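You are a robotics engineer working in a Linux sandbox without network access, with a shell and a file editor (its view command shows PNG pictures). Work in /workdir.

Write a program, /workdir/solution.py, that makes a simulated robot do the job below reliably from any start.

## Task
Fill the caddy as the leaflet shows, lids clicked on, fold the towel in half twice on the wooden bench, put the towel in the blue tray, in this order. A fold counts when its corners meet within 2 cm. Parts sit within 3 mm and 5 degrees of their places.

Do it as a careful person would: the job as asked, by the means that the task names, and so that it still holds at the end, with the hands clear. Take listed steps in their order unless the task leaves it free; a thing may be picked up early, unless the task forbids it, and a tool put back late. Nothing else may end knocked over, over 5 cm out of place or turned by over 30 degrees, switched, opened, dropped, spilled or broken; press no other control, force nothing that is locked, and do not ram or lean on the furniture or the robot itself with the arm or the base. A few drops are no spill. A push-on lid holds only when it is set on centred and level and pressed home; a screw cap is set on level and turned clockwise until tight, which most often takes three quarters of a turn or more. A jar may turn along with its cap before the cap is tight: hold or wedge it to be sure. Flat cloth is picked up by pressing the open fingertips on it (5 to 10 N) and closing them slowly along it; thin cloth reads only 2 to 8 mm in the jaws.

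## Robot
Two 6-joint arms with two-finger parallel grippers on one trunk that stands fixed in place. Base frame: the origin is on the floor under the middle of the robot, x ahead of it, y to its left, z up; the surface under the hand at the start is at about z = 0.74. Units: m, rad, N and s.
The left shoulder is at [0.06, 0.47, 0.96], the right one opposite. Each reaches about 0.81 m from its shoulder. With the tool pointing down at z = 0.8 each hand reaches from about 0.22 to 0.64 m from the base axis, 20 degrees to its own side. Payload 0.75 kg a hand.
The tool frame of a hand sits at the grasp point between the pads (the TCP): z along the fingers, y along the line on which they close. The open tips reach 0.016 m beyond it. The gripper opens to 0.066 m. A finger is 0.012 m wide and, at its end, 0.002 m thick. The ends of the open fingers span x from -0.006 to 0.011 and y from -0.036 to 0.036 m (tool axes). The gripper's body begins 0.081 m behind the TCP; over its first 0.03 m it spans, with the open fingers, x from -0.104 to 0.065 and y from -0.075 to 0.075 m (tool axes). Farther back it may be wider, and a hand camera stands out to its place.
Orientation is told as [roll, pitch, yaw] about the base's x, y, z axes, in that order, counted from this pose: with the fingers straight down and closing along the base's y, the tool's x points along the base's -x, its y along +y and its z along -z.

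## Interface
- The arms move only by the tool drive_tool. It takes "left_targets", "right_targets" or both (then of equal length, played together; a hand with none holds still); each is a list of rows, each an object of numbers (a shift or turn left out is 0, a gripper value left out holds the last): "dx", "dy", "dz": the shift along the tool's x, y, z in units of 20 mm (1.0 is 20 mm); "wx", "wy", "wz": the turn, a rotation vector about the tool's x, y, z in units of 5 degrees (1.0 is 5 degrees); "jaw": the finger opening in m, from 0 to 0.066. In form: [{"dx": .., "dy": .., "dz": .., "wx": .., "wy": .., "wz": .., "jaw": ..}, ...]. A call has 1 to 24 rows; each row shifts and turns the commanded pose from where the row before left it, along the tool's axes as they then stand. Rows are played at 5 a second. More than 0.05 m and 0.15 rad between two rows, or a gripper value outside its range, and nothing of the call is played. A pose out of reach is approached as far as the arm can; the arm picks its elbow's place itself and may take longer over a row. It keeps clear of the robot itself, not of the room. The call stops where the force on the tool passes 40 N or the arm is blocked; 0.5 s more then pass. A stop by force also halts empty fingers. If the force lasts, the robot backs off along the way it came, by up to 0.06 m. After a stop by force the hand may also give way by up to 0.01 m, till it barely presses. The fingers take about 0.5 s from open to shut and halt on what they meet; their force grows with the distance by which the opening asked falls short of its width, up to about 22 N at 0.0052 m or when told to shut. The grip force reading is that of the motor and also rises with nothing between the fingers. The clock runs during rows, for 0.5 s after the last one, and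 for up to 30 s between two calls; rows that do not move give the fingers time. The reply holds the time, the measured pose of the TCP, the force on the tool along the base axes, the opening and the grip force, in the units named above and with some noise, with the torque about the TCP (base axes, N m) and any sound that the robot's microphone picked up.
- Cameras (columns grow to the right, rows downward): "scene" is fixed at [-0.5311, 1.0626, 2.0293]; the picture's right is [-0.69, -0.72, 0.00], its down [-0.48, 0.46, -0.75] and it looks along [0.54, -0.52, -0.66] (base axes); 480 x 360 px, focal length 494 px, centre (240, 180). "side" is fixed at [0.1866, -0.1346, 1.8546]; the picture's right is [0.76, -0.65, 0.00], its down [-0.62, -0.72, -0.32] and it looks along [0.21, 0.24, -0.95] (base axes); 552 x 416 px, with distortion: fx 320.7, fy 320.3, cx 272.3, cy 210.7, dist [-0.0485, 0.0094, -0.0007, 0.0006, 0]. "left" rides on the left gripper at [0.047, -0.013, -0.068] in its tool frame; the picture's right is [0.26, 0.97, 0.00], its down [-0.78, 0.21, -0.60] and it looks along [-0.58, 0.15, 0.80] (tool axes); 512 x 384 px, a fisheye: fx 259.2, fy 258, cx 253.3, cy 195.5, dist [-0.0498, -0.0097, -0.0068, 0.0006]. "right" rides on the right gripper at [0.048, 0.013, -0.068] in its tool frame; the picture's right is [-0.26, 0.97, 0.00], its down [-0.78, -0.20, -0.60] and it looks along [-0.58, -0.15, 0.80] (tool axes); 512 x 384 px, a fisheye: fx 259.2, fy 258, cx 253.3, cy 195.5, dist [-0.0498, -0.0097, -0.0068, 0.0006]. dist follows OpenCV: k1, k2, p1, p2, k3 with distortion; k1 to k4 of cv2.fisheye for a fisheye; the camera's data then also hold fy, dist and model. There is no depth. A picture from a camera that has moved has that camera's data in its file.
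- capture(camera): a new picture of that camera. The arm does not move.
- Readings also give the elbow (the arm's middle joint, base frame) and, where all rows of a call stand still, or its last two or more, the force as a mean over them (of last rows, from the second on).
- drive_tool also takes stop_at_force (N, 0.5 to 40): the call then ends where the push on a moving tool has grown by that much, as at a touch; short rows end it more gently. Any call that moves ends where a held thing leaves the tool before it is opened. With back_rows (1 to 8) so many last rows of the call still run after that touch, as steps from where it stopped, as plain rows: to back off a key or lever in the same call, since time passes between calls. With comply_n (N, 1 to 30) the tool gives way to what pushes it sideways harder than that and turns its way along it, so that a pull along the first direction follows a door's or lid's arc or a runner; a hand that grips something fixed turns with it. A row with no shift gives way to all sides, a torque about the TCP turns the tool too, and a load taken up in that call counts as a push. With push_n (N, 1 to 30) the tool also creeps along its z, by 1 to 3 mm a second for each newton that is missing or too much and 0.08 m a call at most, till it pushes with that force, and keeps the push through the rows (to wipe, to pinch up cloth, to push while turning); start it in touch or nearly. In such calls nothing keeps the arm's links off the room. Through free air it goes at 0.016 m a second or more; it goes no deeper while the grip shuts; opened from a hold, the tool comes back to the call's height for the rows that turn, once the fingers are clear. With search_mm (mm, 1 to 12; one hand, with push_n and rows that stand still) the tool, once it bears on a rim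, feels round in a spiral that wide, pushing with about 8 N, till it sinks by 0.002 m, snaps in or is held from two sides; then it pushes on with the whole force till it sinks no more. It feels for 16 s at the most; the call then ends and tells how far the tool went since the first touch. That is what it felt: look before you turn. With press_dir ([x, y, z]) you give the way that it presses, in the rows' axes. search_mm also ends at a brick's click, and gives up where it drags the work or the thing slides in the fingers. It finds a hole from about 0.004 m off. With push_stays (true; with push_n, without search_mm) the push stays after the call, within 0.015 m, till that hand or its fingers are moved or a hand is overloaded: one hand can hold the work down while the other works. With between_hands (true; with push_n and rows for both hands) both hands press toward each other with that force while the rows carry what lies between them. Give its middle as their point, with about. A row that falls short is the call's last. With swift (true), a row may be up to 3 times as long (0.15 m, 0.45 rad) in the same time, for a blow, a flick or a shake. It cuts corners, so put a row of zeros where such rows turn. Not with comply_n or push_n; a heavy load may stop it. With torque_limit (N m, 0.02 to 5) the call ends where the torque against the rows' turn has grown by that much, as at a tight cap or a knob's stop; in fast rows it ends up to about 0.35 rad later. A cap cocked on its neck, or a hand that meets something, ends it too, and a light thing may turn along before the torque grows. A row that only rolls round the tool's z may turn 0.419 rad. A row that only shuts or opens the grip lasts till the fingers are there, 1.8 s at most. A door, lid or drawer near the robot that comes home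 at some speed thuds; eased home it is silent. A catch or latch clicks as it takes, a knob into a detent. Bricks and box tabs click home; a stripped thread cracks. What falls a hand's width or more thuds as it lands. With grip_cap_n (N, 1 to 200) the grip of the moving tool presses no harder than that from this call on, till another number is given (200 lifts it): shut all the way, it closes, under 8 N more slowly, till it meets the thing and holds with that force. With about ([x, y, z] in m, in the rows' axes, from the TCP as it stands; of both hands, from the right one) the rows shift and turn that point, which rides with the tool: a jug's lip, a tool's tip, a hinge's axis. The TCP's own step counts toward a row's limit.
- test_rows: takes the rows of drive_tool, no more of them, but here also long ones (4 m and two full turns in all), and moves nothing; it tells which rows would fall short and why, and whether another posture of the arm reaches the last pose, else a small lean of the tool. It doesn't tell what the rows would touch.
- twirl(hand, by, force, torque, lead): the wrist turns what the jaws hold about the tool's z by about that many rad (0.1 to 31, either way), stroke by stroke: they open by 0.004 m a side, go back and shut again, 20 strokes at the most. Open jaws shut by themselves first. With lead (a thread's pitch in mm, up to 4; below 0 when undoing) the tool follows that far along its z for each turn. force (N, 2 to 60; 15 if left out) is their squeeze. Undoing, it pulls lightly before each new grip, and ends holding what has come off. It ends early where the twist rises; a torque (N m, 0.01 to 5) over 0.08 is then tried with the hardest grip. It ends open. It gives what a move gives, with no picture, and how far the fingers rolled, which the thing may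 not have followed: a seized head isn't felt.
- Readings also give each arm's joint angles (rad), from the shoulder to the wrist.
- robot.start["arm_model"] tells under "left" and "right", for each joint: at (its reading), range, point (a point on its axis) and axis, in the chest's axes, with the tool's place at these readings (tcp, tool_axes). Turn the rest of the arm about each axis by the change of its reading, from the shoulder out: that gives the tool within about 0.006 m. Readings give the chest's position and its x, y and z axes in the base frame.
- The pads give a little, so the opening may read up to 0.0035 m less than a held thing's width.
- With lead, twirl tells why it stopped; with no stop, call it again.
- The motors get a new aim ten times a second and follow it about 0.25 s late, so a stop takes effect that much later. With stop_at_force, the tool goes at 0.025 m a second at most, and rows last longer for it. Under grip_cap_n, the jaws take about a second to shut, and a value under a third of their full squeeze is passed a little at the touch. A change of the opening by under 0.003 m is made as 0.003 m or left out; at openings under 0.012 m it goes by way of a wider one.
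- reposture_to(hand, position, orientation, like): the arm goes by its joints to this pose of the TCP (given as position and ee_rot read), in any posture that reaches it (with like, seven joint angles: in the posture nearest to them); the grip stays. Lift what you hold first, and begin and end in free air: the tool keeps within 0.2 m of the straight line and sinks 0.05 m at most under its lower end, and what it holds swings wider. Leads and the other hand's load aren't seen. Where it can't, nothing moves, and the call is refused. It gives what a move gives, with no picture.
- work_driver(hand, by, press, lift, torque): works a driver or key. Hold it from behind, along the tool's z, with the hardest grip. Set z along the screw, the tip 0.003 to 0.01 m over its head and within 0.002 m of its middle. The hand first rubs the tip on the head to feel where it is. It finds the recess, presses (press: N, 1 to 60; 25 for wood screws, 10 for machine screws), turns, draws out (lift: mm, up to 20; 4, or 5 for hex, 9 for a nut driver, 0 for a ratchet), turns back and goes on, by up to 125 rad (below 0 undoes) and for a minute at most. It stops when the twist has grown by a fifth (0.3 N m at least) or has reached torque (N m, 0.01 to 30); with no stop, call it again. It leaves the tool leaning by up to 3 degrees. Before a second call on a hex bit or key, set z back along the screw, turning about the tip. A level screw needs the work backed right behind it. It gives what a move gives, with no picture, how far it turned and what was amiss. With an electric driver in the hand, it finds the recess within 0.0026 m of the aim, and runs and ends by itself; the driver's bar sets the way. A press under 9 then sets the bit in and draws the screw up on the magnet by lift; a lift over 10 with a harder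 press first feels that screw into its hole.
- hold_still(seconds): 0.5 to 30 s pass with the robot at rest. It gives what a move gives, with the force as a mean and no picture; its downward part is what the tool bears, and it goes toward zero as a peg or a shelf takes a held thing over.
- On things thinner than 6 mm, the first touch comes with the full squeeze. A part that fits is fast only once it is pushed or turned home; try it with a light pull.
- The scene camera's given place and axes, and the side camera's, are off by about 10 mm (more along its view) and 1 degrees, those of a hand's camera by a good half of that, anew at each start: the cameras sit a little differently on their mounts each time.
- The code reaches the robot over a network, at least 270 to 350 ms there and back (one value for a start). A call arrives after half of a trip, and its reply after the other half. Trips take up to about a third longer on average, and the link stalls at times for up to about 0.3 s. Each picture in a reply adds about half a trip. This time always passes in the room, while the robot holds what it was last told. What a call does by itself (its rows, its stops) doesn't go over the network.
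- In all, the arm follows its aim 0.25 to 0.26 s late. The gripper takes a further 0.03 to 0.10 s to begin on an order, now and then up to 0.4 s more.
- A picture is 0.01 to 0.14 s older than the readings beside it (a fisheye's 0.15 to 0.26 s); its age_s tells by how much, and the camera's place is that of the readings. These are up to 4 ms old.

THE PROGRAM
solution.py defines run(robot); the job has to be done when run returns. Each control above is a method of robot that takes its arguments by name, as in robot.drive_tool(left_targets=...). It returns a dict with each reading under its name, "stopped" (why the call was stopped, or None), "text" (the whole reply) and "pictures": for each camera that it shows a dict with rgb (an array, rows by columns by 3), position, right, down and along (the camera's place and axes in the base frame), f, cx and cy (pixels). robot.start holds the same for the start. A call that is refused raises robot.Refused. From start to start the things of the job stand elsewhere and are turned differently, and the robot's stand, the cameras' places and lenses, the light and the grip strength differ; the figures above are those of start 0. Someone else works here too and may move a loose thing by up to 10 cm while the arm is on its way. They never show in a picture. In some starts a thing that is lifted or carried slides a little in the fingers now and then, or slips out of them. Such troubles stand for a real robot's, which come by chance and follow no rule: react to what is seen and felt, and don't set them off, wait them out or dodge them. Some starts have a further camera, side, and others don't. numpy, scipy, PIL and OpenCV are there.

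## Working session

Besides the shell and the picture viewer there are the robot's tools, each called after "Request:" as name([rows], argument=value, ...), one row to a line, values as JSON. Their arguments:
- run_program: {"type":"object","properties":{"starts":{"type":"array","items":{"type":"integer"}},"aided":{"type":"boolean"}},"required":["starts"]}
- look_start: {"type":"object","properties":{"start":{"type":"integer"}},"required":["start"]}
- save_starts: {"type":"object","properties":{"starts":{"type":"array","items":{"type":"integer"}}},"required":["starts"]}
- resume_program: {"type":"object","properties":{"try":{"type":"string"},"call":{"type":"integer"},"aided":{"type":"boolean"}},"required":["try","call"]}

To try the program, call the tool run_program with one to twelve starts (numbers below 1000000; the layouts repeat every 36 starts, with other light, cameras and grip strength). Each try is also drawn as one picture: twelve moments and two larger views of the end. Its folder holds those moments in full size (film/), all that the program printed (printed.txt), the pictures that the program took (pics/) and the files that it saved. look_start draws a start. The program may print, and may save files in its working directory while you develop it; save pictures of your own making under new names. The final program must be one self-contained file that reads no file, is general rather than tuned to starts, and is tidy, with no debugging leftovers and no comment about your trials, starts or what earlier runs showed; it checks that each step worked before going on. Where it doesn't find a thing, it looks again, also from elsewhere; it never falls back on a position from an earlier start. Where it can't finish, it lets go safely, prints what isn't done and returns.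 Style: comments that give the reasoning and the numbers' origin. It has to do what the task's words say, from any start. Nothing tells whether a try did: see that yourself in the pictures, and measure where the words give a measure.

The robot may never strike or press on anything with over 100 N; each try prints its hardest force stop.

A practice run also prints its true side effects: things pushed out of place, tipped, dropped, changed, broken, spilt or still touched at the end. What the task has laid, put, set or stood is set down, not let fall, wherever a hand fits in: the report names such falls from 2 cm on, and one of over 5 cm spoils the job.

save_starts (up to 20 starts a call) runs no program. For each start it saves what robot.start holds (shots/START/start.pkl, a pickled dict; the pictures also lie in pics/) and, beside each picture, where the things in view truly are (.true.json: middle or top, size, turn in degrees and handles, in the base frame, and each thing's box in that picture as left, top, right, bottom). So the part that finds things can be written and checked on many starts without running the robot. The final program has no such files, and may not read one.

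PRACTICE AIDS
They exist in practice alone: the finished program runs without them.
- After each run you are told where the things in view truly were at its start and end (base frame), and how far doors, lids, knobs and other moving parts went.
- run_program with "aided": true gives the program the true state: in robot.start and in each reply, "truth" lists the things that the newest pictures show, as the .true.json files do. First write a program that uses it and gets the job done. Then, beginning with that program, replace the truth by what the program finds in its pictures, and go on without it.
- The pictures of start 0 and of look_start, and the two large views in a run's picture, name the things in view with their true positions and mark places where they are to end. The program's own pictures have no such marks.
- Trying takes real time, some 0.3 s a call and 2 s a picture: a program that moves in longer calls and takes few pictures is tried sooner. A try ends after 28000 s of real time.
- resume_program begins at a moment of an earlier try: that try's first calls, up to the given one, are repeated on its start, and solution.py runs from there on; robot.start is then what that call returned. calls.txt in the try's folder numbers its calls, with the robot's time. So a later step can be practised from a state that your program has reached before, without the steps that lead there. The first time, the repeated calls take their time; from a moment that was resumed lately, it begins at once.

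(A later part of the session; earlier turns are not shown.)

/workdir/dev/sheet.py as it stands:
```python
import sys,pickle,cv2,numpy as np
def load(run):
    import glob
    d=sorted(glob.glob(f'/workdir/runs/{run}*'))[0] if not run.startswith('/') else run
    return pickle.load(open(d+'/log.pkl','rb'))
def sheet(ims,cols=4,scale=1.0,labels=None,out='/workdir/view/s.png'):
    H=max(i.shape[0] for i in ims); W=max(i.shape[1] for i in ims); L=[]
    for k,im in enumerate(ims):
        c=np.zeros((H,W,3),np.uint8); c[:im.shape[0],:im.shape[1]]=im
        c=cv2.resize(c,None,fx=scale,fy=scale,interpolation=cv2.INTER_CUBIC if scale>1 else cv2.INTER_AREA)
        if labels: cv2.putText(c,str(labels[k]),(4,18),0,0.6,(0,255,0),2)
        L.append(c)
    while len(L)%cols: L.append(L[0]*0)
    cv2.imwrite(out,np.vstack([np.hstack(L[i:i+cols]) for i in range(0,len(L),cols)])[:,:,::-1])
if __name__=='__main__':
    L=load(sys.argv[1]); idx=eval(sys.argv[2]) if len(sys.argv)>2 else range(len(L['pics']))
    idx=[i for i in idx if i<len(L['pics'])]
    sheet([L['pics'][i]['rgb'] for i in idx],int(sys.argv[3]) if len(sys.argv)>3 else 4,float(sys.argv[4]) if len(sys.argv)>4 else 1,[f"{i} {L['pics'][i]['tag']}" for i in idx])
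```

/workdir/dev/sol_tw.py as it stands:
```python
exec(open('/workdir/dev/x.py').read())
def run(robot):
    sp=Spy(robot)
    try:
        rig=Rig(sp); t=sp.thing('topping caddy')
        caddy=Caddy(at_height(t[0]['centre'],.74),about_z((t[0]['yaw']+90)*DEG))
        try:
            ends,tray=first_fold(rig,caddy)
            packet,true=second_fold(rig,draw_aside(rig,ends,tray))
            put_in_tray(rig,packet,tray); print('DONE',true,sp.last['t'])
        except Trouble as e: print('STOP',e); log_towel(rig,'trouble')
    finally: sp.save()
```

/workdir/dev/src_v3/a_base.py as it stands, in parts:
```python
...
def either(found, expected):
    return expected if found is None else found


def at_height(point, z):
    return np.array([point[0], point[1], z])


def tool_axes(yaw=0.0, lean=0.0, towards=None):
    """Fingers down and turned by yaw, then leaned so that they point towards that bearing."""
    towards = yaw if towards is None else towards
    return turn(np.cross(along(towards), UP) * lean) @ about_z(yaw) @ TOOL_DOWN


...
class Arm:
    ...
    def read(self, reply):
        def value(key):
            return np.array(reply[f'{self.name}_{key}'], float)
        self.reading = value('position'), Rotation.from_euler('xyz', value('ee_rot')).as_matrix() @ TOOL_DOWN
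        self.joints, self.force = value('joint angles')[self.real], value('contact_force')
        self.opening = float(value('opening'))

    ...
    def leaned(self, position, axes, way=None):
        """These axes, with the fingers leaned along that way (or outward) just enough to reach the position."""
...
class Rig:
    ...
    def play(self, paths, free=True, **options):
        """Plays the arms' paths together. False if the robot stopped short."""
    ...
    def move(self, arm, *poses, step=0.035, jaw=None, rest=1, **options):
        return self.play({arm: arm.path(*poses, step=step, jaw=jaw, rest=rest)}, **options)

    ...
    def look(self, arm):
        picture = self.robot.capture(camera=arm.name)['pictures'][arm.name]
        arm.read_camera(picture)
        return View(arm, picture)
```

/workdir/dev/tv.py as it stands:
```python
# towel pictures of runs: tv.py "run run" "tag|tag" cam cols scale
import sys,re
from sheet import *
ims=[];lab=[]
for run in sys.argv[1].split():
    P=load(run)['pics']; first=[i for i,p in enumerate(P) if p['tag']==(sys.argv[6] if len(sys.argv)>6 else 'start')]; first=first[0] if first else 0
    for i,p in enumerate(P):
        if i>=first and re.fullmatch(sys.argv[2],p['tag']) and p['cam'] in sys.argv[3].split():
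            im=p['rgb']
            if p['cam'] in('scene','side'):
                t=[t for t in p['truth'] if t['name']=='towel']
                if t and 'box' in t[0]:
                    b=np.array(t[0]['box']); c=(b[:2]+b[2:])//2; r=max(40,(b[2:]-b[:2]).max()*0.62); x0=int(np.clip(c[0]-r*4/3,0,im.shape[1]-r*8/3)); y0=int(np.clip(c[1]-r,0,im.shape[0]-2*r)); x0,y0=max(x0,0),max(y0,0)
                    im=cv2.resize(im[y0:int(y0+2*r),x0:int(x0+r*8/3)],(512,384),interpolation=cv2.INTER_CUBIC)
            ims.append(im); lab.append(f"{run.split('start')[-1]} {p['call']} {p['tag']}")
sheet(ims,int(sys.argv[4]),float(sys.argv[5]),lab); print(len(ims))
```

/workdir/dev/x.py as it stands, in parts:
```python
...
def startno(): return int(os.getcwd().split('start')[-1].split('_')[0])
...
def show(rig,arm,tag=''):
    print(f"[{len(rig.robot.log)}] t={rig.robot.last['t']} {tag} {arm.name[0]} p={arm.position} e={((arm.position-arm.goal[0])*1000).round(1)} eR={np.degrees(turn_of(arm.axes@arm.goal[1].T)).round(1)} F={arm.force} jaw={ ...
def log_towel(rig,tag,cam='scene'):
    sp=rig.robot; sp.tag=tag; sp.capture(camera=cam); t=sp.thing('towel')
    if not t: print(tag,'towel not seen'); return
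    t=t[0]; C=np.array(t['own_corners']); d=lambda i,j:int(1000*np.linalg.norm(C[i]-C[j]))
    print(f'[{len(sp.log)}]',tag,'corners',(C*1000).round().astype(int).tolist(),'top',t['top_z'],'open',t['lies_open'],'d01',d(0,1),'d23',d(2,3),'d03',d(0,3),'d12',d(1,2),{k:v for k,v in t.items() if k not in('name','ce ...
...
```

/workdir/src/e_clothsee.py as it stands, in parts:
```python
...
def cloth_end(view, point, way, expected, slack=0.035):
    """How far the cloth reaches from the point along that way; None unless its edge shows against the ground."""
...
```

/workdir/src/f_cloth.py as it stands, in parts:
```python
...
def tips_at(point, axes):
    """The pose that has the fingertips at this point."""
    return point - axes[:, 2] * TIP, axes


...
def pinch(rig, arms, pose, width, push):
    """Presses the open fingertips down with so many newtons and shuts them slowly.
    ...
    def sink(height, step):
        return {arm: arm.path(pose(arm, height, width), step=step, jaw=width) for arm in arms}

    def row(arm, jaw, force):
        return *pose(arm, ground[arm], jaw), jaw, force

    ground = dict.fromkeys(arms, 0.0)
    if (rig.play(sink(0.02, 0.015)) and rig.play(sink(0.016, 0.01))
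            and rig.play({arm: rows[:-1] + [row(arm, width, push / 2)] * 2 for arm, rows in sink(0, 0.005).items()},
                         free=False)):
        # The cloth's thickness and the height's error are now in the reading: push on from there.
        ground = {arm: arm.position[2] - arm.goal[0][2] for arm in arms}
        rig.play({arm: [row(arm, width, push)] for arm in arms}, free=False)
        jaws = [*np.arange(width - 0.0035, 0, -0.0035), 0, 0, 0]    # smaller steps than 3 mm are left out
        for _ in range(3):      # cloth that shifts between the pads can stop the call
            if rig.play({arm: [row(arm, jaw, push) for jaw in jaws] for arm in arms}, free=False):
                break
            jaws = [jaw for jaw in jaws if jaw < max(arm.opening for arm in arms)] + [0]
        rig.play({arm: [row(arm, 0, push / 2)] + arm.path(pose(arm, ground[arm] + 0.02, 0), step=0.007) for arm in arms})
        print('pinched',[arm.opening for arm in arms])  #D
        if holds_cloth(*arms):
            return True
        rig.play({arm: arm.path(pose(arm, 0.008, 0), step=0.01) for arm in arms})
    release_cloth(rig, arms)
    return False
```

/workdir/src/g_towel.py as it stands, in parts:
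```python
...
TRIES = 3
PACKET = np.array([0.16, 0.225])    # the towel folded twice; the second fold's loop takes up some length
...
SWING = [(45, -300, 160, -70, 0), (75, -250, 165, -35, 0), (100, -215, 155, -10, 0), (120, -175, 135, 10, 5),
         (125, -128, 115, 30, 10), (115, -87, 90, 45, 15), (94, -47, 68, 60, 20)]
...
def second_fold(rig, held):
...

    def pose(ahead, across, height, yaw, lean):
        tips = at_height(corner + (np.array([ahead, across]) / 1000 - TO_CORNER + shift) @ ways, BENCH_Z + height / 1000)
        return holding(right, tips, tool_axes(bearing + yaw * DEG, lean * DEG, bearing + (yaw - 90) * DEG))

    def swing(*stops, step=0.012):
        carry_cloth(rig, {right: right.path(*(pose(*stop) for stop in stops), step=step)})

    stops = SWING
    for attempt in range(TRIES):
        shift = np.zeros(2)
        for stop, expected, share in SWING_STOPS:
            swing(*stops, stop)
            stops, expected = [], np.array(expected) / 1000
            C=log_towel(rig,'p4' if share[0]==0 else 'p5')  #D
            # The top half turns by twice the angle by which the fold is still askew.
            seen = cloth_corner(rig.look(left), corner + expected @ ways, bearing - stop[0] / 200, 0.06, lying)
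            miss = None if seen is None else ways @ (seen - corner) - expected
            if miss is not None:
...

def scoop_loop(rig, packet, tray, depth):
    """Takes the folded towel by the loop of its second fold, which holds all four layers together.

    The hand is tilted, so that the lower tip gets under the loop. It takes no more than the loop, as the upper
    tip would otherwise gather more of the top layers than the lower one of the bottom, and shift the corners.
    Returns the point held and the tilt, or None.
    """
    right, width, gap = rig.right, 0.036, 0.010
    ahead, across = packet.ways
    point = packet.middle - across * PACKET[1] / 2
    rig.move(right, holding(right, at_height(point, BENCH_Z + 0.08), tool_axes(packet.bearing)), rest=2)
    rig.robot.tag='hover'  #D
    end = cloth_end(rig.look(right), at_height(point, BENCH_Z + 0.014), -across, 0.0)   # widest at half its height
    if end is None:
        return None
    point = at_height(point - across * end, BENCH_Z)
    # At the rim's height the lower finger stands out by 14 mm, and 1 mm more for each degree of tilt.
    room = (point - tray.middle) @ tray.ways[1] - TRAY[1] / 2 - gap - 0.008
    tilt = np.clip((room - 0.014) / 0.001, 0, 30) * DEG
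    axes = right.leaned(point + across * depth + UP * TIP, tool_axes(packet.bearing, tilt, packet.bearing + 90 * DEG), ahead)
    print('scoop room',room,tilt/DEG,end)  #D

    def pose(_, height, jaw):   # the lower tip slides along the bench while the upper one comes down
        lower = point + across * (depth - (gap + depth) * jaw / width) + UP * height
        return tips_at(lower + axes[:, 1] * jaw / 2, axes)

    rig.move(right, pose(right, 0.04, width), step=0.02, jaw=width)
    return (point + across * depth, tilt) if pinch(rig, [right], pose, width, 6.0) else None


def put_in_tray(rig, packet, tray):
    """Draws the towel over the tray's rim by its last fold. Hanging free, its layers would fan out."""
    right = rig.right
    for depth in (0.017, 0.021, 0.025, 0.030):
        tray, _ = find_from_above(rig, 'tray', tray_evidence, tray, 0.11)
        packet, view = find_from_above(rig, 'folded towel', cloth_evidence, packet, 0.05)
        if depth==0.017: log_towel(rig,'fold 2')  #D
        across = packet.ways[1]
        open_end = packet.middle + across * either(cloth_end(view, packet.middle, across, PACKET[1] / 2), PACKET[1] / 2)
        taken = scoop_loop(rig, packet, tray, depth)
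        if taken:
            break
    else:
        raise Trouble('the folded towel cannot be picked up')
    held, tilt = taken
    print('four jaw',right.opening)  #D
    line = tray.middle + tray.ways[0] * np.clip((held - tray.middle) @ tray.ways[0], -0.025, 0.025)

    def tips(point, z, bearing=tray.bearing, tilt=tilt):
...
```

View /workdir/view/s.png

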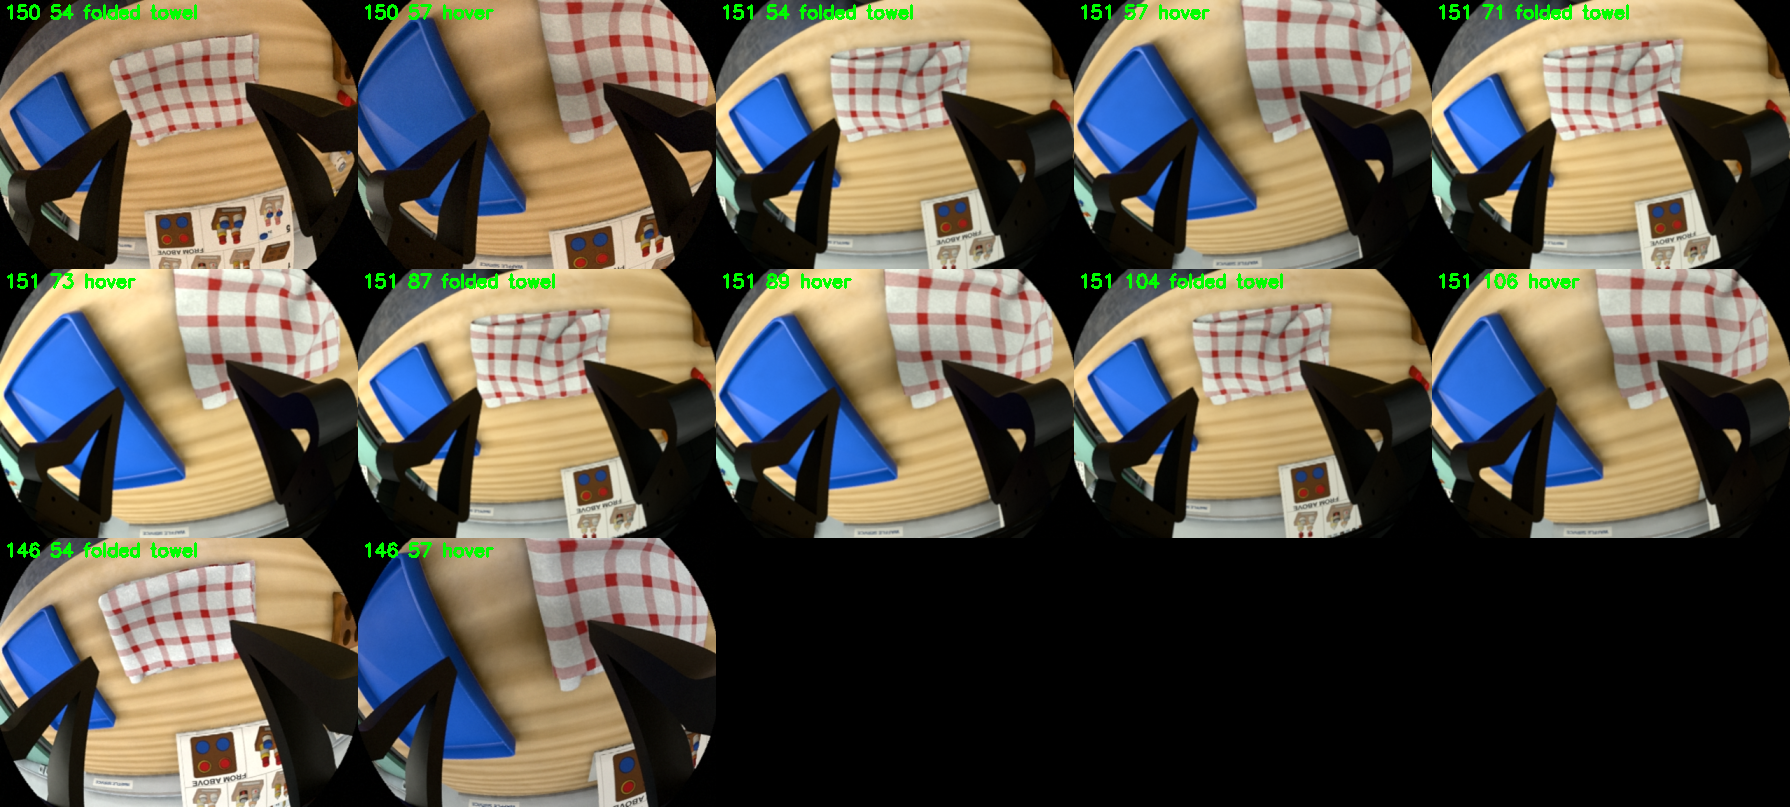

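```bash
cd /workdir; python - <<'E'
s=open('src/g_towel.py').read()
a=s.index("def scoop_loop"); b=s.index("def put_in_tray")
s=s[:a]+'''def scoop_loop(rig, packet, point, tray, depth):
    """Takes the folded towel by the loop of its second fold, which holds all four layers together.

    The hand is tilted, so that the lower tip gets under the loop. It takes no more than the loop, as the upper
    tip would otherwise gather more of the top layers than the lower one of the bottom, and shift the corners.
    Returns the point held and the tilt, or None.
    """
    right, width, gap = rig.right, 0.036, 0.010
    ahead, across = packet.ways
    # At the rim's height the lower finger stands out by 14 mm, and 1 mm more for each degree of tilt.
    room = (point - tray.middle) @ tray.ways[1] - TRAY[1] / 2 - gap - 0.008
    tilt = np.clip((room - 0.014) / 0.001, 0, 30) * DEG
    axes = right.leaned(point + across * depth + UP * TIP, tool_axes(packet.bearing, tilt, packet.bearing + 90 * DEG), ahead)

    def pose(_, height, jaw):   # the lower tip slides along the bench while the upper one comes down
        lower = point + across * (depth - (gap + depth) * jaw / width) + UP * height
        return tips_at(lower + axes[:, 1] * jaw / 2, axes)

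    rig.move(right, pose(right, 0.06, width), pose(right, 0.03, width), step=0.02, jaw=width, rest=2)
    rig.robot.tag='hover'  #D
    end = cloth_end(rig.look(right), point + UP * 0.008, -across, 0.0, 0.025)   # it bulges 8 mm over the bench
    print('scoop room %.3f %.0f'%(room,tilt/DEG),end)  #D
    if end is None:
        return None
    point = point - across * end
    return (point + across * depth, tilt) if pinch(rig, [right], pose, width, 2.0) else None


'''+s[b:]
s=s.replace("""        open_end = packet.middle + across * either(cloth_end(view, packet.middle, across, PACKET[1] / 2), PACKET[1] / 2)
        taken = scoop_loop(rig, packet, tray, depth)
""","""        loop, open_end = (packet.middle + way * either(cloth_end(view, packet.middle, way, PACKET[1] / 2), PACKET[1] / 2)
                          for way in (-across, across))
        taken = scoop_loop(rig, packet, at_height(loop, BENCH_Z), tray, depth)
""")
s=s.replace("""    stops = SWING
""","""    stops = SWING
    for k,st in enumerate(SWING): shift=np.zeros(2); swing(st); log_towel(rig,f's{k}'); rig.look(left); print(f'tip s{k}',((right.position+right.axes[:,2]*TIP)*1000).round().astype(int).tolist()); stops=[]  #D
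""")
open('src/g_towel.py','w').write(s)
s=open('src/f_cloth.py').read()
s=s.replace("[row(arm, width, push / 2)] * 2","[row(arm, width, max(3.0, push / 2))] * 2")
s=s.replace("""        jaws = [*np.arange""","""        if len(arms)==1: rig.robot.tag='touch'; rig.look(arms[0]); show(rig,arms[0],'touch')  #D
        jaws = [*np.arange""")
s=s.replace("""        rig.play({arm: [row(arm, 0, push / 2)]""","""        if len(arms)==1: rig.robot.tag='shut'; rig.look(arms[0]); show(rig,arms[0],'shut')  #D
        rig.play({arm: [row(arm, 0, push / 2)]""")
open('src/f_cloth.py','w').write(s)
s=open('dev/sol_tw.py').read()
s=s.replace("        rig=Rig(sp);","""        exec(open('/workdir/dev/var.py').read(),globals())
        rig=Rig(sp);""")
open('dev/sol_tw.py','w').write(s)
E
cat > dev/var.py <<'E'
def cone(phi,e,r,yaw,lean): return (r*math.cos(e*DEG)*math.sin(phi*DEG),-205-r*math.cos(e*DEG)*math.cos(phi*DEG),r*math.sin(e*DEG),yaw,lean)
V=startno()%3; TRIES=1
if V==1: SWING=[(np.array([u,v+205,h])*200/np.linalg.norm([u,v+205,h])-[0,205,0]).tolist()+[y,l] for u,v,h,y,l in SWING]
if V==2: SWING=[cone(25,42,197,-65,0),cone(55,45,197,-35,0),cone(80,44,197,-10,0),cone(100,39,197,10,5),cone(120,32,198,30,10),cone(135,25,199,45,15),cone(149,19,200,60,20)]
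print('VAR',V)
E
cp dev/sol_tw.py solution.py
```

```text
(no output)
```

Request:
run_program(starts=[154,155,156,157,158,159,160,161,162], aided=true)

```text
start 154: the program ran to its end; ended at 166 s after 96 calls; force stops 0; side effects: none; picture: runs/063_start154/film.png
truly, at the start (base frame, m): topping caddy middle [0.344, 0.381, 0.755], turned -89.0 degrees; syrup bottle middle [0.623, 0.553, 0.799], turned -117.0 degrees; oil bottle middle [0.527, 0.478, 0.799], turned -162.0 degrees; sugar shaker middle [0.756, 0.357, 0.772], turned -90.0 degrees; cocoa shaker middle [0.289, 0.494, 0.772], turned 179.0 degrees; bottle lid middle [0.462, 0.433, 0.757], turned 74.0 degrees; bottle lid middle [0.424, 0.561, 0.757], turned -68.0 degrees; shaker lid middle [0.623, 0.373, 0.747], turned -172.0 degrees; shaker lid middle [0.522, 0.362, 0.747], turned -49.0 degrees; towel middle [0.437, 0.049, 0.741], its own corners [[0.265, -0.18, 0.741], [0.582, -0.192, 0.741], [0.602, 0.269, 0.741], [0.286, 0.282, 0.743]], 100% lying open; wooden bench top [0.56, 0.05, 0.74], turned -90.0 degrees; blue tray top [0.415, -0.315, 0.745], turned -90.0 degrees; blue tray middle [0.415, -0.315, 0.755], turned -90.0 degrees
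truly, at the end (base frame, m): topping caddy middle [0.344, 0.381, 0.755], turned -89.0 degrees; syrup bottle middle [0.623, 0.553, 0.799], turned -117.0 degrees; oil bottle middle [0.527, 0.478, 0.799], turned -162.0 degrees; sugar shaker middle [0.756, 0.357, 0.772], turned -90.0 degrees; cocoa shaker middle [0.289, 0.494, 0.772], turned 179.0 degrees; bottle lid middle [0.462, 0.433, 0.757], turned 74.0 degrees; bottle lid middle [0.424, 0.561, 0.757], turned -68.0 degrees; shaker lid middle [0.623, 0.373, 0.747], turned -172.0 degrees; shaker lid middle [0.522, 0.362, 0.747], turned -49.0 degrees; towel middle [0.376, -0.012, 0.748], its own corners [[0.46, 0.051, 0.744], [0.456, 0.039, 0.746], [0.461, 0.093, 0.742], [0.461, 0.087, 0.741]], 26% lying open; wooden bench top [0.56, 0.05, 0.74], turned -90.0 degrees; blue tray top [0.415, -0.315, 0.745], turned -90.0 degrees; blue tray middle [0.415, -0.315, 0.755], turned -90.0 degrees; topping set leaflet middle [0.752, 0.073, 0.873], turned -93.0 degrees

start 155: the program ran to its end; ended at 159 s after 96 calls; force stops 0; side effects: none; picture: runs/063_start155/film.png
truly, at the start (base frame, m): topping caddy middle [0.332, 0.395, 0.755], turned -107.0 degrees; syrup bottle middle [0.571, 0.603, 0.799], turned 38.0 degrees; oil bottle middle [0.457, 0.571, 0.799], turned 133.0 degrees; sugar shaker middle [0.752, 0.38, 0.772], turned -169.0 degrees; cocoa shaker middle [0.62, 0.339, 0.772], turned 77.0 degrees; bottle lid middle [0.458, 0.346, 0.757], turned 145.0 degrees; bottle lid middle [0.357, 0.581, 0.757], turned 43.0 degrees; shaker lid middle [0.52, 0.402, 0.747], turned -9.0 degrees; shaker lid middle [0.547, 0.507, 0.747], turned -1.0 degrees; towel middle [0.422, 0.062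, 0.741], its own corners [[0.271, -0.181, 0.741], [0.588, -0.165, 0.741], [0.567, 0.296, 0.741], [0.251, 0.281, 0.743]], 100% lying open; wooden bench top [0.56, 0.05, 0.74], turned -90.0 degrees; blue tray top [0.415, -0.315, 0.745], turned -90.0 degrees; blue tray middle [0.415, -0.315, 0.755], turned -90.0 degrees
truly, at the end (base frame, m): topping caddy middle [0.332, 0.395, 0.755], turned -107.0 degrees; syrup bottle middle [0.571, 0.603, 0.799], turned 38.0 degrees; oil bottle middle [0.457, 0.571, 0.799], turned 133.0 degrees; sugar shaker middle [0.752, 0.38, 0.772], turned -169.0 degrees; cocoa shaker middle [0.62, 0.339, 0.772], turned 77.0 degrees; bottle lid middle [0.458, 0.346, 0.757], turned 145.0 degrees; bottle lid middle [0.357, 0.581, 0.757], turned 43.0 degrees; shaker lid middle [0.52, 0.402, 0.747], turned -9.0 degrees; shaker lid middle [0.547, 0.507, 0.747], turned -1.0 degrees; towel middle [0.378, -0.008, 0.745], its own corners [[0.462, 0.093, 0.746], [0.467, 0.091, 0.746], [0.465, 0.094, 0.742], [0.465, 0.085, 0.741]], 27% lying open; wooden bench top [0.56, 0.05, 0.74], turned -90.0 degrees; blue tray top [0.415, -0.315, 0.745], turned -90.0 degrees; blue tray middle [0.415, -0.315, 0.755], turned -90.0 degrees

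start 156: the program ran to its end; ended at 156 s after 94 calls; force stops 0; side effects: none; picture: runs/063_start156/film.png
truly, at the start (base frame, m): topping caddy middle [0.33, 0.365, 0.755], turned -96.0 degrees; syrup bottle middle [0.433, 0.57, 0.799], turned 118.0 degrees; oil bottle middle [0.586, 0.399, 0.799], turned -176.0 degrees; sugar shaker middle [0.578, 0.47, 0.772], turned 111.0 degrees; cocoa shaker middle [0.659, 0.399, 0.772], turned 175.0 degrees; bottle lid middle [0.553, 0.531, 0.757], turned 92.0 degrees; bottle lid middle [0.645, 0.511, 0.757], turned 141.0 degrees; shaker lid middle [0.475, 0.349, 0.747], turned 81.0 degrees; shaker lid middle [0.453, 0.484, 0.747], turned 155.0 degrees; towel middle [0.46, 0.046, 0.741], its own corners [[0.288, -0.183, 0.741], [0.605, -0.195, 0.741], [0.625, 0.266, 0.741], [0.309, 0.279, 0.743]], 100% lying open; wooden bench top [0.56, 0.05, 0.74], turned -90.0 degrees; blue tray top [0.415, -0.315, 0.745], turned -90.0 degrees; blue tray middle [0.415, -0.315, 0.755], turned -90.0 degrees; topping set leaflet middle [0.765, 0.039, 0.873], turned -100.0 degrees
truly, at the end (base frame, m): topping caddy middle [0.33, 0.365, 0.755], turned -96.0 degrees; syrup bottle middle [0.433, 0.57, 0.799], turned 118.0 degrees; oil bottle middle [0.586, 0.399, 0.799], turned -176.0 degrees; sugar shaker middle [0.578, 0.47, 0.772], turned 111.0 degrees; cocoa shaker middle [0.659, 0.399, 0.772], turned 175.0 degrees; bottle lid middle [0.553, 0.531, 0.757], turned 92.0 degrees; bottle lid middle [0.645, 0.511, 0.757], turned 141.0 degrees; shaker lid middle [0.475, 0.349, 0.747], turned 81.0 degrees; shaker lid middle [0.453, 0.484, 0.747], turned 155.0 degrees; towel middle [0.384, -0.332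, 0.753], its own corners [[0.472, -0.242, 0.749], [0.445, -0.308, 0.749], [0.466, -0.231, 0.748], [0.464, -0.237, 0.746]], 23% lying open; wooden bench top [0.56, 0.05, 0.74], turned -90.0 degrees; blue tray top [0.415, -0.315, 0.745], turned -90.0 degrees; blue tray middle [0.415, -0.315, 0.755], turned -90.0 degrees

start 157: the program ran to its end; ended at 153 s after 94 calls; force stops 0; side effects: none; picture: runs/063_start157/film.png
truly, at the start (base frame, m): topping caddy middle [0.33, 0.331, 0.755], turned -93.0 degrees; syrup bottle middle [0.556, 0.423, 0.799], turned 130.0 degrees; oil bottle middle [0.536, 0.333, 0.799], turned -5.0 degrees; sugar shaker middle [0.644, 0.312, 0.772], turned 138.0 degrees; cocoa shaker middle [0.443, 0.445, 0.772], turned 108.0 degrees; bottle lid middle [0.592, 0.504, 0.757], turned 90.0 degrees; bottle lid middle [0.525, 0.276, 0.757], turned -73.0 degrees; shaker lid middle [0.416, 0.518, 0.747], turned 128.0 degrees; shaker lid middle [0.75, 0.415, 0.747], turned -46.0 degrees; towel middle [0.452, 0.004, 0.741], its own corners [[0.286, -0.229, 0.741], [0.604, -0.233, 0.741], [0.611, 0.229, 0.741], [0.294, 0.232, 0.743]], 100% lying open; wooden bench top [0.56, 0.0, 0.74], turned -90.0 degrees; blue tray top [0.415, -0.365, 0.745], turned -90.0 degrees; blue tray middle [0.415, -0.365, 0.755], turned -90.0 degrees
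truly, at the end (base frame, m): topping caddy middle [0.33, 0.331, 0.755], turned -93.0 degrees; syrup bottle middle [0.556, 0.423, 0.799], turned 130.0 degrees; oil bottle middle [0.536, 0.333, 0.799], turned -5.0 degrees; sugar shaker middle [0.644, 0.312, 0.772], turned 138.0 degrees; cocoa shaker middle [0.443, 0.445, 0.772], turned 108.0 degrees; bottle lid middle [0.592, 0.504, 0.757], turned 90.0 degrees; bottle lid middle [0.525, 0.276, 0.757], turned -73.0 degrees; shaker lid middle [0.416, 0.518, 0.747], turned 128.0 degrees; shaker lid middle [0.75, 0.415, 0.747], turned -46.0 degrees; towel middle [0.388, -0.381, 0.753], its own corners [[0.467, -0.291, 0.749], [0.469, -0.321, 0.75], [0.449, -0.262, 0.753], [0.447, -0.264, 0.746]], 25% lying open; wooden bench top [0.56, 0.0, 0.74], turned -90.0 degrees; blue tray top [0.415, -0.365, 0.745], turned -90.0 degrees; blue tray middle [0.415, -0.365, 0.755], turned -90.0 degrees

start 158: the program ran to its end; ended at 165 s after 100 calls; force stops 0; side effects: none; picture: runs/063_start158/film.png
truly, at the start (base frame, m): topping caddy middle [0.382, 0.345, 0.755], turned -90.0 degrees; syrup bottle middle [0.469, 0.53, 0.799], turned 178.0 degrees; oil bottle middle [0.76, 0.368, 0.799], turned -123.0 degrees; sugar shaker middle [0.554, 0.474, 0.772], turned 30.0 degrees; cocoa shaker middle [0.592, 0.276, 0.772], turned 137.0 degrees; bottle lid middle [0.621, 0.542, 0.757], turned 48.0 degrees; bottle lid middle [0.678, 0.386, 0.757], turned -85.0 degrees; shaker lid middle [0.578, 0.36, 0.747], turned -102.0 degrees; shaker lid middle [0.503, 0.364, 0.747], turned 42.0 degrees; towel middle [0.519, -0.004, 0.741], its own corners [[0.362, -0.243, 0.741], [0.679, -0.235, 0.741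], [0.67, 0.226, 0.741], [0.353, 0.218, 0.743]], 100% lying open; wooden bench top [0.61, 0.0, 0.74], turned -90.0 degrees; blue tray top [0.465, -0.365, 0.745], turned -90.0 degrees; blue tray middle [0.465, -0.365, 0.755], turned -90.0 degrees
truly, at the end (base frame, m): topping caddy middle [0.382, 0.345, 0.755], turned -90.0 degrees; syrup bottle middle [0.469, 0.53, 0.799], turned 178.0 degrees; oil bottle middle [0.76, 0.368, 0.799], turned -123.0 degrees; sugar shaker middle [0.554, 0.474, 0.772], turned 30.0 degrees; cocoa shaker middle [0.592, 0.276, 0.772], turned 137.0 degrees; bottle lid middle [0.621, 0.542, 0.757], turned 48.0 degrees; bottle lid middle [0.678, 0.386, 0.757], turned -85.0 degrees; shaker lid middle [0.578, 0.36, 0.747], turned -102.0 degrees; shaker lid middle [0.503, 0.364, 0.747], turned 42.0 degrees; towel middle [0.417, -0.38, 0.753], its own corners [[0.485, -0.275, 0.751], [0.486, -0.278, 0.749], [0.482, -0.264, 0.747], [0.486, -0.271, 0.746]], 24% lying open; wooden bench top [0.61, 0.0, 0.74], turned -90.0 degrees; blue tray top [0.465, -0.365, 0.745], turned -90.0 degrees; blue tray middle [0.465, -0.365, 0.755], turned -90.0 degrees

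start 159: the program ran to its end; ended at 172 s after 100 calls; force stops 0; side effects: none; picture: runs/063_start159/film.png
truly, at the start (base frame, m): topping caddy middle [0.325, 0.448, 0.755], turned -98.0 degrees; syrup bottle middle [0.672, 0.39, 0.799], turned -124.0 degrees; oil bottle middle [0.606, 0.315, 0.799], turned 103.0 degrees; sugar shaker middle [0.412, 0.591, 0.772], turned -36.0 degrees; cocoa shaker middle [0.658, 0.51, 0.772], turned -104.0 degrees; bottle lid middle [0.438, 0.326, 0.757], turned 146.0 degrees; bottle lid middle [0.448, 0.445, 0.757], turned -27.0 degrees; shaker lid middle [0.521, 0.328, 0.747], turned 93.0 degrees; shaker lid middle [0.573, 0.466, 0.747], turned 134.0 degrees; towel middle [0.452, 0.054, 0.741], its own corners [[0.286, -0.179, 0.741], [0.604, -0.183, 0.741], [0.611, 0.279, 0.741], [0.294, 0.282, 0.743]], 100% lying open; wooden bench top [0.56, 0.05, 0.74], turned -90.0 degrees; blue tray top [0.415, -0.315, 0.745], turned -90.0 degrees
truly, at the end (base frame, m): topping caddy middle [0.325, 0.448, 0.755], turned -98.0 degrees; syrup bottle middle [0.672, 0.39, 0.799], turned -124.0 degrees; oil bottle middle [0.606, 0.315, 0.799], turned 103.0 degrees; sugar shaker middle [0.412, 0.591, 0.772], turned -36.0 degrees; cocoa shaker middle [0.658, 0.51, 0.772], turned -104.0 degrees; bottle lid middle [0.438, 0.326, 0.757], turned 146.0 degrees; bottle lid middle [0.448, 0.445, 0.757], turned -27.0 degrees; shaker lid middle [0.521, 0.328, 0.747], turned 93.0 degrees; shaker lid middle [0.573, 0.466, 0.747], turned 134.0 degrees; towel middle [0.379, -0.333, 0.754], its own corners [[0.455, -0.227, 0.75], [0.458, -0.237, 0.751], [0.455, -0.232, 0.747], [0.452, -0.24, 0.746]], 22% lying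 open; wooden bench top [0.56, 0.05, 0.74], turned -90.0 degrees; blue tray top [0.415, -0.315, 0.745], turned -90.0 degrees; blue tray middle [0.415, -0.315, 0.755], turned -90.0 degrees

start 160: the program ran to its end; ended at 159 s after 94 calls; force stops 0; side effects: none; picture: runs/063_start160/film.png
truly, at the start (base frame, m): topping caddy middle [0.395, 0.37, 0.755], turned -77.0 degrees; syrup bottle middle [0.594, 0.539, 0.799], turned 3.0 degrees; oil bottle middle [0.716, 0.37, 0.799], turned 130.0 degrees; sugar shaker middle [0.702, 0.517, 0.772], turned -125.0 degrees; cocoa shaker middle [0.545, 0.349, 0.772], turned 1.0 degrees; bottle lid middle [0.618, 0.34, 0.757], turned -84.0 degrees; bottle lid middle [0.347, 0.502, 0.757], turned 111.0 degrees; shaker lid middle [0.699, 0.281, 0.747], turned -5.0 degrees; shaker lid middle [0.636, 0.431, 0.747], turned 26.0 degrees; towel middle [0.483, 0.011, 0.741], its own corners [[0.318, -0.223, 0.741], [0.636, -0.225, 0.741], [0.641, 0.236, 0.741], [0.324, 0.239, 0.743]], 100% lying open; wooden bench top [0.61, 0.0, 0.74], turned -90.0 degrees; blue tray top [0.465, -0.365, 0.745], turned -90.0 degrees; blue tray middle [0.465, -0.365, 0.755], turned -90.0 degrees
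truly, at the end (base frame, m): topping caddy middle [0.395, 0.37, 0.755], turned -77.0 degrees; syrup bottle middle [0.594, 0.539, 0.799], turned 3.0 degrees; oil bottle middle [0.716, 0.37, 0.799], turned 130.0 degrees; sugar shaker middle [0.702, 0.517, 0.772], turned -125.0 degrees; cocoa shaker middle [0.545, 0.349, 0.772], turned 1.0 degrees; bottle lid middle [0.618, 0.34, 0.757], turned -84.0 degrees; bottle lid middle [0.347, 0.502, 0.757], turned 111.0 degrees; shaker lid middle [0.699, 0.281, 0.747], turned -5.0 degrees; shaker lid middle [0.636, 0.431, 0.747], turned 26.0 degrees; towel middle [0.436, -0.379, 0.753], its own corners [[0.51, -0.271, 0.748], [0.515, -0.291, 0.75], [0.506, -0.272, 0.747], [0.509, -0.279, 0.746]], 24% lying open; wooden bench top [0.61, 0.0, 0.74], turned -90.0 degrees; blue tray top [0.465, -0.365, 0.745], turned -90.0 degrees; blue tray middle [0.465, -0.365, 0.755], turned -90.0 degrees

start 161: the program ran to its end; ended at 161 s after 94 calls; force stops 0; side effects: none; picture: runs/063_start161/film.png
truly, at the start (base frame, m): topping caddy middle [0.373, 0.384, 0.755], turned -82.0 degrees; syrup bottle middle [0.605, 0.284, 0.799], turned -15.0 degrees; oil bottle middle [0.589, 0.557, 0.799], turned -166.0 degrees; sugar shaker middle [0.513, 0.429, 0.772], turned -67.0 degrees; cocoa shaker middle [0.497, 0.338, 0.772], turned -167.0 degrees; bottle lid middle [0.439, 0.496, 0.757], turned -174.0 degrees; bottle lid middle [0.701, 0.42, 0.757], turned 179.0 degrees; shaker lid middle [0.627, 0.463, 0.747], turned -107.0 degrees; shaker lid middle [0.684, 0.34, 0.747], turned 74.0 degrees; towel middle [0.518, -0.002, 0.741], its own corners [[0.361, -0.241, 0.741], [0.678, -0.233, 0.741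], [0.669, 0.228, 0.741], [0.352, 0.221, 0.743]], 100% lying open; wooden bench top [0.61, 0.0, 0.74], turned -90.0 degrees; blue tray top [0.465, -0.365, 0.745], turned -90.0 degrees; blue tray middle [0.465, -0.365, 0.755], turned -90.0 degrees
truly, at the end (base frame, m): topping caddy middle [0.373, 0.384, 0.755], turned -82.0 degrees; syrup bottle middle [0.605, 0.284, 0.799], turned -15.0 degrees; oil bottle middle [0.589, 0.557, 0.799], turned -166.0 degrees; sugar shaker middle [0.513, 0.429, 0.772], turned -67.0 degrees; cocoa shaker middle [0.497, 0.338, 0.772], turned -167.0 degrees; bottle lid middle [0.439, 0.496, 0.757], turned -174.0 degrees; bottle lid middle [0.701, 0.42, 0.757], turned 179.0 degrees; shaker lid middle [0.627, 0.463, 0.747], turned -107.0 degrees; shaker lid middle [0.684, 0.34, 0.747], turned 74.0 degrees; towel middle [0.429, -0.378, 0.753], its own corners [[0.499, -0.269, 0.752], [0.501, -0.273, 0.751], [0.499, -0.273, 0.747], [0.499, -0.279, 0.746]], 24% lying open; wooden bench top [0.61, 0.0, 0.74], turned -90.0 degrees; blue tray top [0.465, -0.365, 0.745], turned -90.0 degrees; blue tray middle [0.465, -0.365, 0.755], turned -90.0 degrees

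start 162: the program ran to its end; ended at 159 s after 94 calls; force stops 0; side effects: none; picture: runs/063_start162/film.png
truly, at the start (base frame, m): topping caddy middle [0.435, 0.334, 0.755], turned -86.0 degrees; syrup bottle middle [0.592, 0.48, 0.799], turned 63.0 degrees; oil bottle middle [0.637, 0.365, 0.799], turned -122.0 degrees; sugar shaker middle [0.791, 0.429, 0.772], turned -93.0 degrees; cocoa shaker middle [0.504, 0.49, 0.772], turned 132.0 degrees; bottle lid middle [0.651, 0.255, 0.757], turned 74.0 degrees; bottle lid middle [0.749, 0.311, 0.757], turned -79.0 degrees; shaker lid middle [0.563, 0.359, 0.747], turned -31.0 degrees; shaker lid middle [0.359, 0.503, 0.747], turned -33.0 degrees; towel middle [0.47, 0.021, 0.741], its own corners [[0.309, -0.215, 0.741], [0.626, -0.213, 0.741], [0.625, 0.249, 0.741], [0.308, 0.246, 0.743]], 100% lying open; wooden bench top [0.61, 0.0, 0.74], turned -90.0 degrees; blue tray top [0.465, -0.365, 0.745], turned -90.0 degrees; blue tray middle [0.465, -0.365, 0.755], turned -90.0 degrees
truly, at the end (base frame, m): topping caddy middle [0.435, 0.334, 0.755], turned -86.0 degrees; syrup bottle middle [0.592, 0.48, 0.799], turned 63.0 degrees; oil bottle middle [0.637, 0.365, 0.799], turned -122.0 degrees; sugar shaker middle [0.791, 0.429, 0.772], turned -93.0 degrees; cocoa shaker middle [0.504, 0.49, 0.772], turned 132.0 degrees; bottle lid middle [0.651, 0.255, 0.757], turned 74.0 degrees; bottle lid middle [0.749, 0.311, 0.757], turned -79.0 degrees; shaker lid middle [0.563, 0.359, 0.747], turned -31.0 degrees; shaker lid middle [0.359, 0.503, 0.747], turned -33.0 degrees; towel middle [0.429, -0.379, 0.753], its own corners [[0.499, -0.28, 0.76], [0.5, -0.298, 0.752],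 [0.495, -0.272, 0.747], [0.497, -0.278, 0.746]], 23% lying open; wooden bench top [0.61, 0.0, 0.74], turned -90.0 degrees; blue tray top [0.465, -0.365, 0.745], turned -90.0 degrees; blue tray middle [0.465, -0.365, 0.755], turned -90.0 degrees
```

```bash
cd /workdir; cat > dev/sw.py <<'E'
import sys,re,glob,numpy as np
# corner c0 (and c1-c0) relative to the final tips' place along the swing
f=lambda v:','.join(str(int(round(x))) for x in v)
for d in sorted(glob.glob(f'/workdir/runs/{sys.argv[1]}*'),key=lambda d:(open(d+'/out.txt').readline(),d)):
    C={};o=d.split('start')[-1]
    for l in open(d+'/out.txt'):
        m=re.match(r'\[(\d+)\] (.*) corners (\[\[.*\]\]) top (\S+)',l)
        if m: C.setdefault(m[2],np.array(eval(m[3])))
        if l.startswith('VAR'): o+=' V'+l[4:].strip()
    if 'drawn' not in C: print(o,'-'); continue
    O=C['drawn'][2:].mean(0)-[136,34,0]
    for t in C:
        if re.fullmatch(r'drawn|s\d|p[45]',t): c=C[t]; o+=f" | {f(c[0]-O)} ({np.linalg.norm(c[1]-c[0]):.0f})"
    print(o)
E
python dev/sw.py 063; python dev/pk.py 063 | sed 's/len [0-9 ]*//'; grep -h -E "room|shut r|four" runs/063*/out.txt | sed -E 's/.*e=(\[[^]]*\]).*F=(\[.*\]) jaw=(.*)/e\1 F\2 \3/' | paste - - - | tr -s ' '
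```

```text
156 V0 | 70,-357,4 (18) | 36,-348,24 (3) | 76,-285,26 (22) | 112,-272,28 (34) | 140,-223,2 (43) | 178,-176,0 (52) | 194,-125,0 (78) | 202,-78,0 (88) | 186,-29,0 (83) | 160,24,0 (83)
159 V0 | 36,-337,4 (12) | 2,-339,27 (16) | 78,-283,26 (14) | 112,-274,24 (1) | 148,-209,0 (7) | 178,-185,-1 (8) | 190,-154,-1 (8) | 198,-99,0 (9) | 188,-51,0 (9) | 164,-1,-1 (9)
162 V0 | 37,-327,4 (9) | 3,-321,18 (14) | 44,-295,28 (18) | 108,-252,18 (16) | 143,-184,0 (7) | 153,-173,0 (7) | 164,-157,0 (10) | 180,-117,0 (18) | 172,-67,0 (19) | 159,-22,6 (19)
154 V1 | 39,-331,4 (9) | 25,-330,24 (15) | 86,-271,32 (14) | 123,-232,26 (16) | 156,-183,8 (15) | 167,-169,0 (12) | 166,-144,0 (11) | 169,-124,0 (10) | 163,-94,0 (11) | 147,-32,4 (12)
157 V1 | 46,-334,4 (10) | 22,-352,30 (18) | 104,-288,36 (9) | 146,-234,28 (20) | 176,-178,8 (32) | 180,-170,0 (36) | 188,-164,0 (30) | 204,-108,0 (41) | 196,-64,0 (38) | 176,-28,0 (30)
160 V1 | 44,-336,4 (10) | -16,-342,36 (22) | 76,-280,36 (8) | 119,-239,28 (15) | 151,-183,6 (10) | 178,-165,0 (22) | 184,-145,0 (23) | 194,-80,0 (24) | 186,-43,0 (22) | 161,14,0 (22)
155 V2 | 32,-328,4 (16) | 33,-332,4 (15) | 90,-336,4 (21) | 162,-284,12 (4) | 182,-244,14 (4) | 203,-168,2 (2) | 212,-104,2 (2) | 205,-68,2 (2) | 185,-18,2 (4) | 161,8,0 (5)
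158 V2 | 38,-330,4 (14) | 42,-340,4 (14) | 117,-340,4 (11) | 154,-290,6 (2) | 190,-254,24 (2) | 217,-172,0 (10) | 221,-130,0 (11) | 210,-88,0 (10) | 193,-44,0 (11) | 169,4,0 (11)
161 V2 | 50,-342,4 (10) | 59,-352,6 (9) | 133,-333,4 (18) | 161,-284,4 (6) | 202,-211,0 (11) | 216,-174,0 (8) | 222,-129,2 (7) | 211,-79,2 (7) | 194,-32,2 (4) | 166,13,0 (5)
154 1 f1 13,7 0,7 st 461,90 0,0 0,0 0,0 0,0 |p4 23,-132 |p5 8,-72 |fold 2 -1,-36 -5,-48 0,6 S=54 top 42 !STOP the folded towel cannot be picked up
155 2 f1 15,8 0,8 st 465,90 0,0 0,0 0,0 0,0 |p4 50,-54 |p5 27,-27 |fold 2 -3,8 2,6 0,9 S=10 top 32 !STOP the folded towel cannot be picked up
156 0 f1 14,6 2,6 st 462,93 0,0 0,0 0,0 0,0 |p4 27,-98 |p5 8,-48 |fold 2 4,7 -19,-69 2,6 S=79 top 30 |in tray 8,-5 -19,-71 2,6 S=80 top 45 j3.2
157 1 f1 11,6 3,6 st 466,44 0,0 -1,0 0,0 0,0 |p4 49,-114 |p5 35,-76 |fold 2 18,-30 12,-59 3,6 S=66 top 47 |in tray 20,-27 22,-57 2,2 S=62 top 47 j2.5
158 2 f1 13,7 -2,7 st 513,42 0,0 -1,0 0,0 0,0 |p4 56,-83 |p5 33,-35 |fold 2 0,4 1,-7 -1,7 S=14 top 37 |in tray -1,-4 0,-7 -4,7 S=15 top 60 j3.1
159 0 f1 14,7 5,6 st 468,89 0,-1 0,-1 0,-1 -1,-1 |p4 50,-88 |p5 28,-38 |fold 2 5,6 6,-4 5,6 S=10 top 41 |in tray 3,13 6,3 3,8 S=14 top 60 j5.0
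160 1 f1 12,7 -1,7 st 509,41 0,0 0,0 0,0 0,0 |p4 46,-88 |p5 24,-32 |fold 2 1,2 2,-20 -1,7 S=27 top 22 |in tray 1,8 6,-12 -3,7 S=21 top 46 j2.9
161 2 f1 11,7 2,6 st 507,36 0,0 0,0 0,0 0,0 |p4 57,-67 |p5 31,-23 |fold 2 2,8 4,2 1,7 S=10 top 45 |in tray 0,10 2,6 0,6 S=12 top 48 j3.0
162 0 f1 11,5 0,6 st 515,38 0,0 0,0 0,0 0,0 |p4 30,-108 |p5 20,-64 |fold 2 1,-1 -3,-20 0,6 S=27 top 34 |in tray 2,-2 3,-20 -2,6 S=27 top 56 j3.0
scoop room 0.062 30 None	scoop room 0.063 30 None	scoop room 0.060 30 None
scoop room 0.063 30 None	scoop room 0.053 30 None	scoop room 0.054 30 None
scoop room 0.054 30 None	scoop room 0.054 30 None	scoop room 0.059 30 -0.017499999999999995
e[ 5. -1. 5.] F[-3.4 -6. 9.7] 0.0058	four jaw 0.0032	scoop room 0.063 30 0.0005000000000000217
e[2.7 1.3 4.4] F[-5. -6.2 10. ] 0.0042	four jaw 0.0025	scoop room 0.058 30 None
scoop room 0.058 30 -0.005499999999999984	e[ 7.4 -1.4 5.6] F[-4.6 -6.6 10.7] 0.0032	four jaw 0.0031
scoop room 0.060 30 None	scoop room 0.066 30 -0.003499999999999982	e[2.8 0.4 1.5] F[-4.1 -4.7 5.9] 0.0053
four jaw 0.005	scoop room 0.061 30 -0.00149999999999998	e[2.1 1.1 5.8] F[-4.8 -3.6 11.3] 0.004
four jaw 0.0029	scoop room 0.046 30 -0.010499999999999989	e[ 3.1 -0.7 5. ] F[-5.5 -5.3 9.4] 0.0056
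four jaw 0.003	scoop room 0.078 30 -0.003499999999999982	e[ 5.6 -3.5 3.3] F[-3.7 -5.3 9.3] 0.0037
four jaw 0.003		
```

```bash
cd /workdir/dev; python tv.py "063_start155 063_start156 063_start158 063_start161" "hover|touch|shut" "right" 5 0.7
```

```text
14
```

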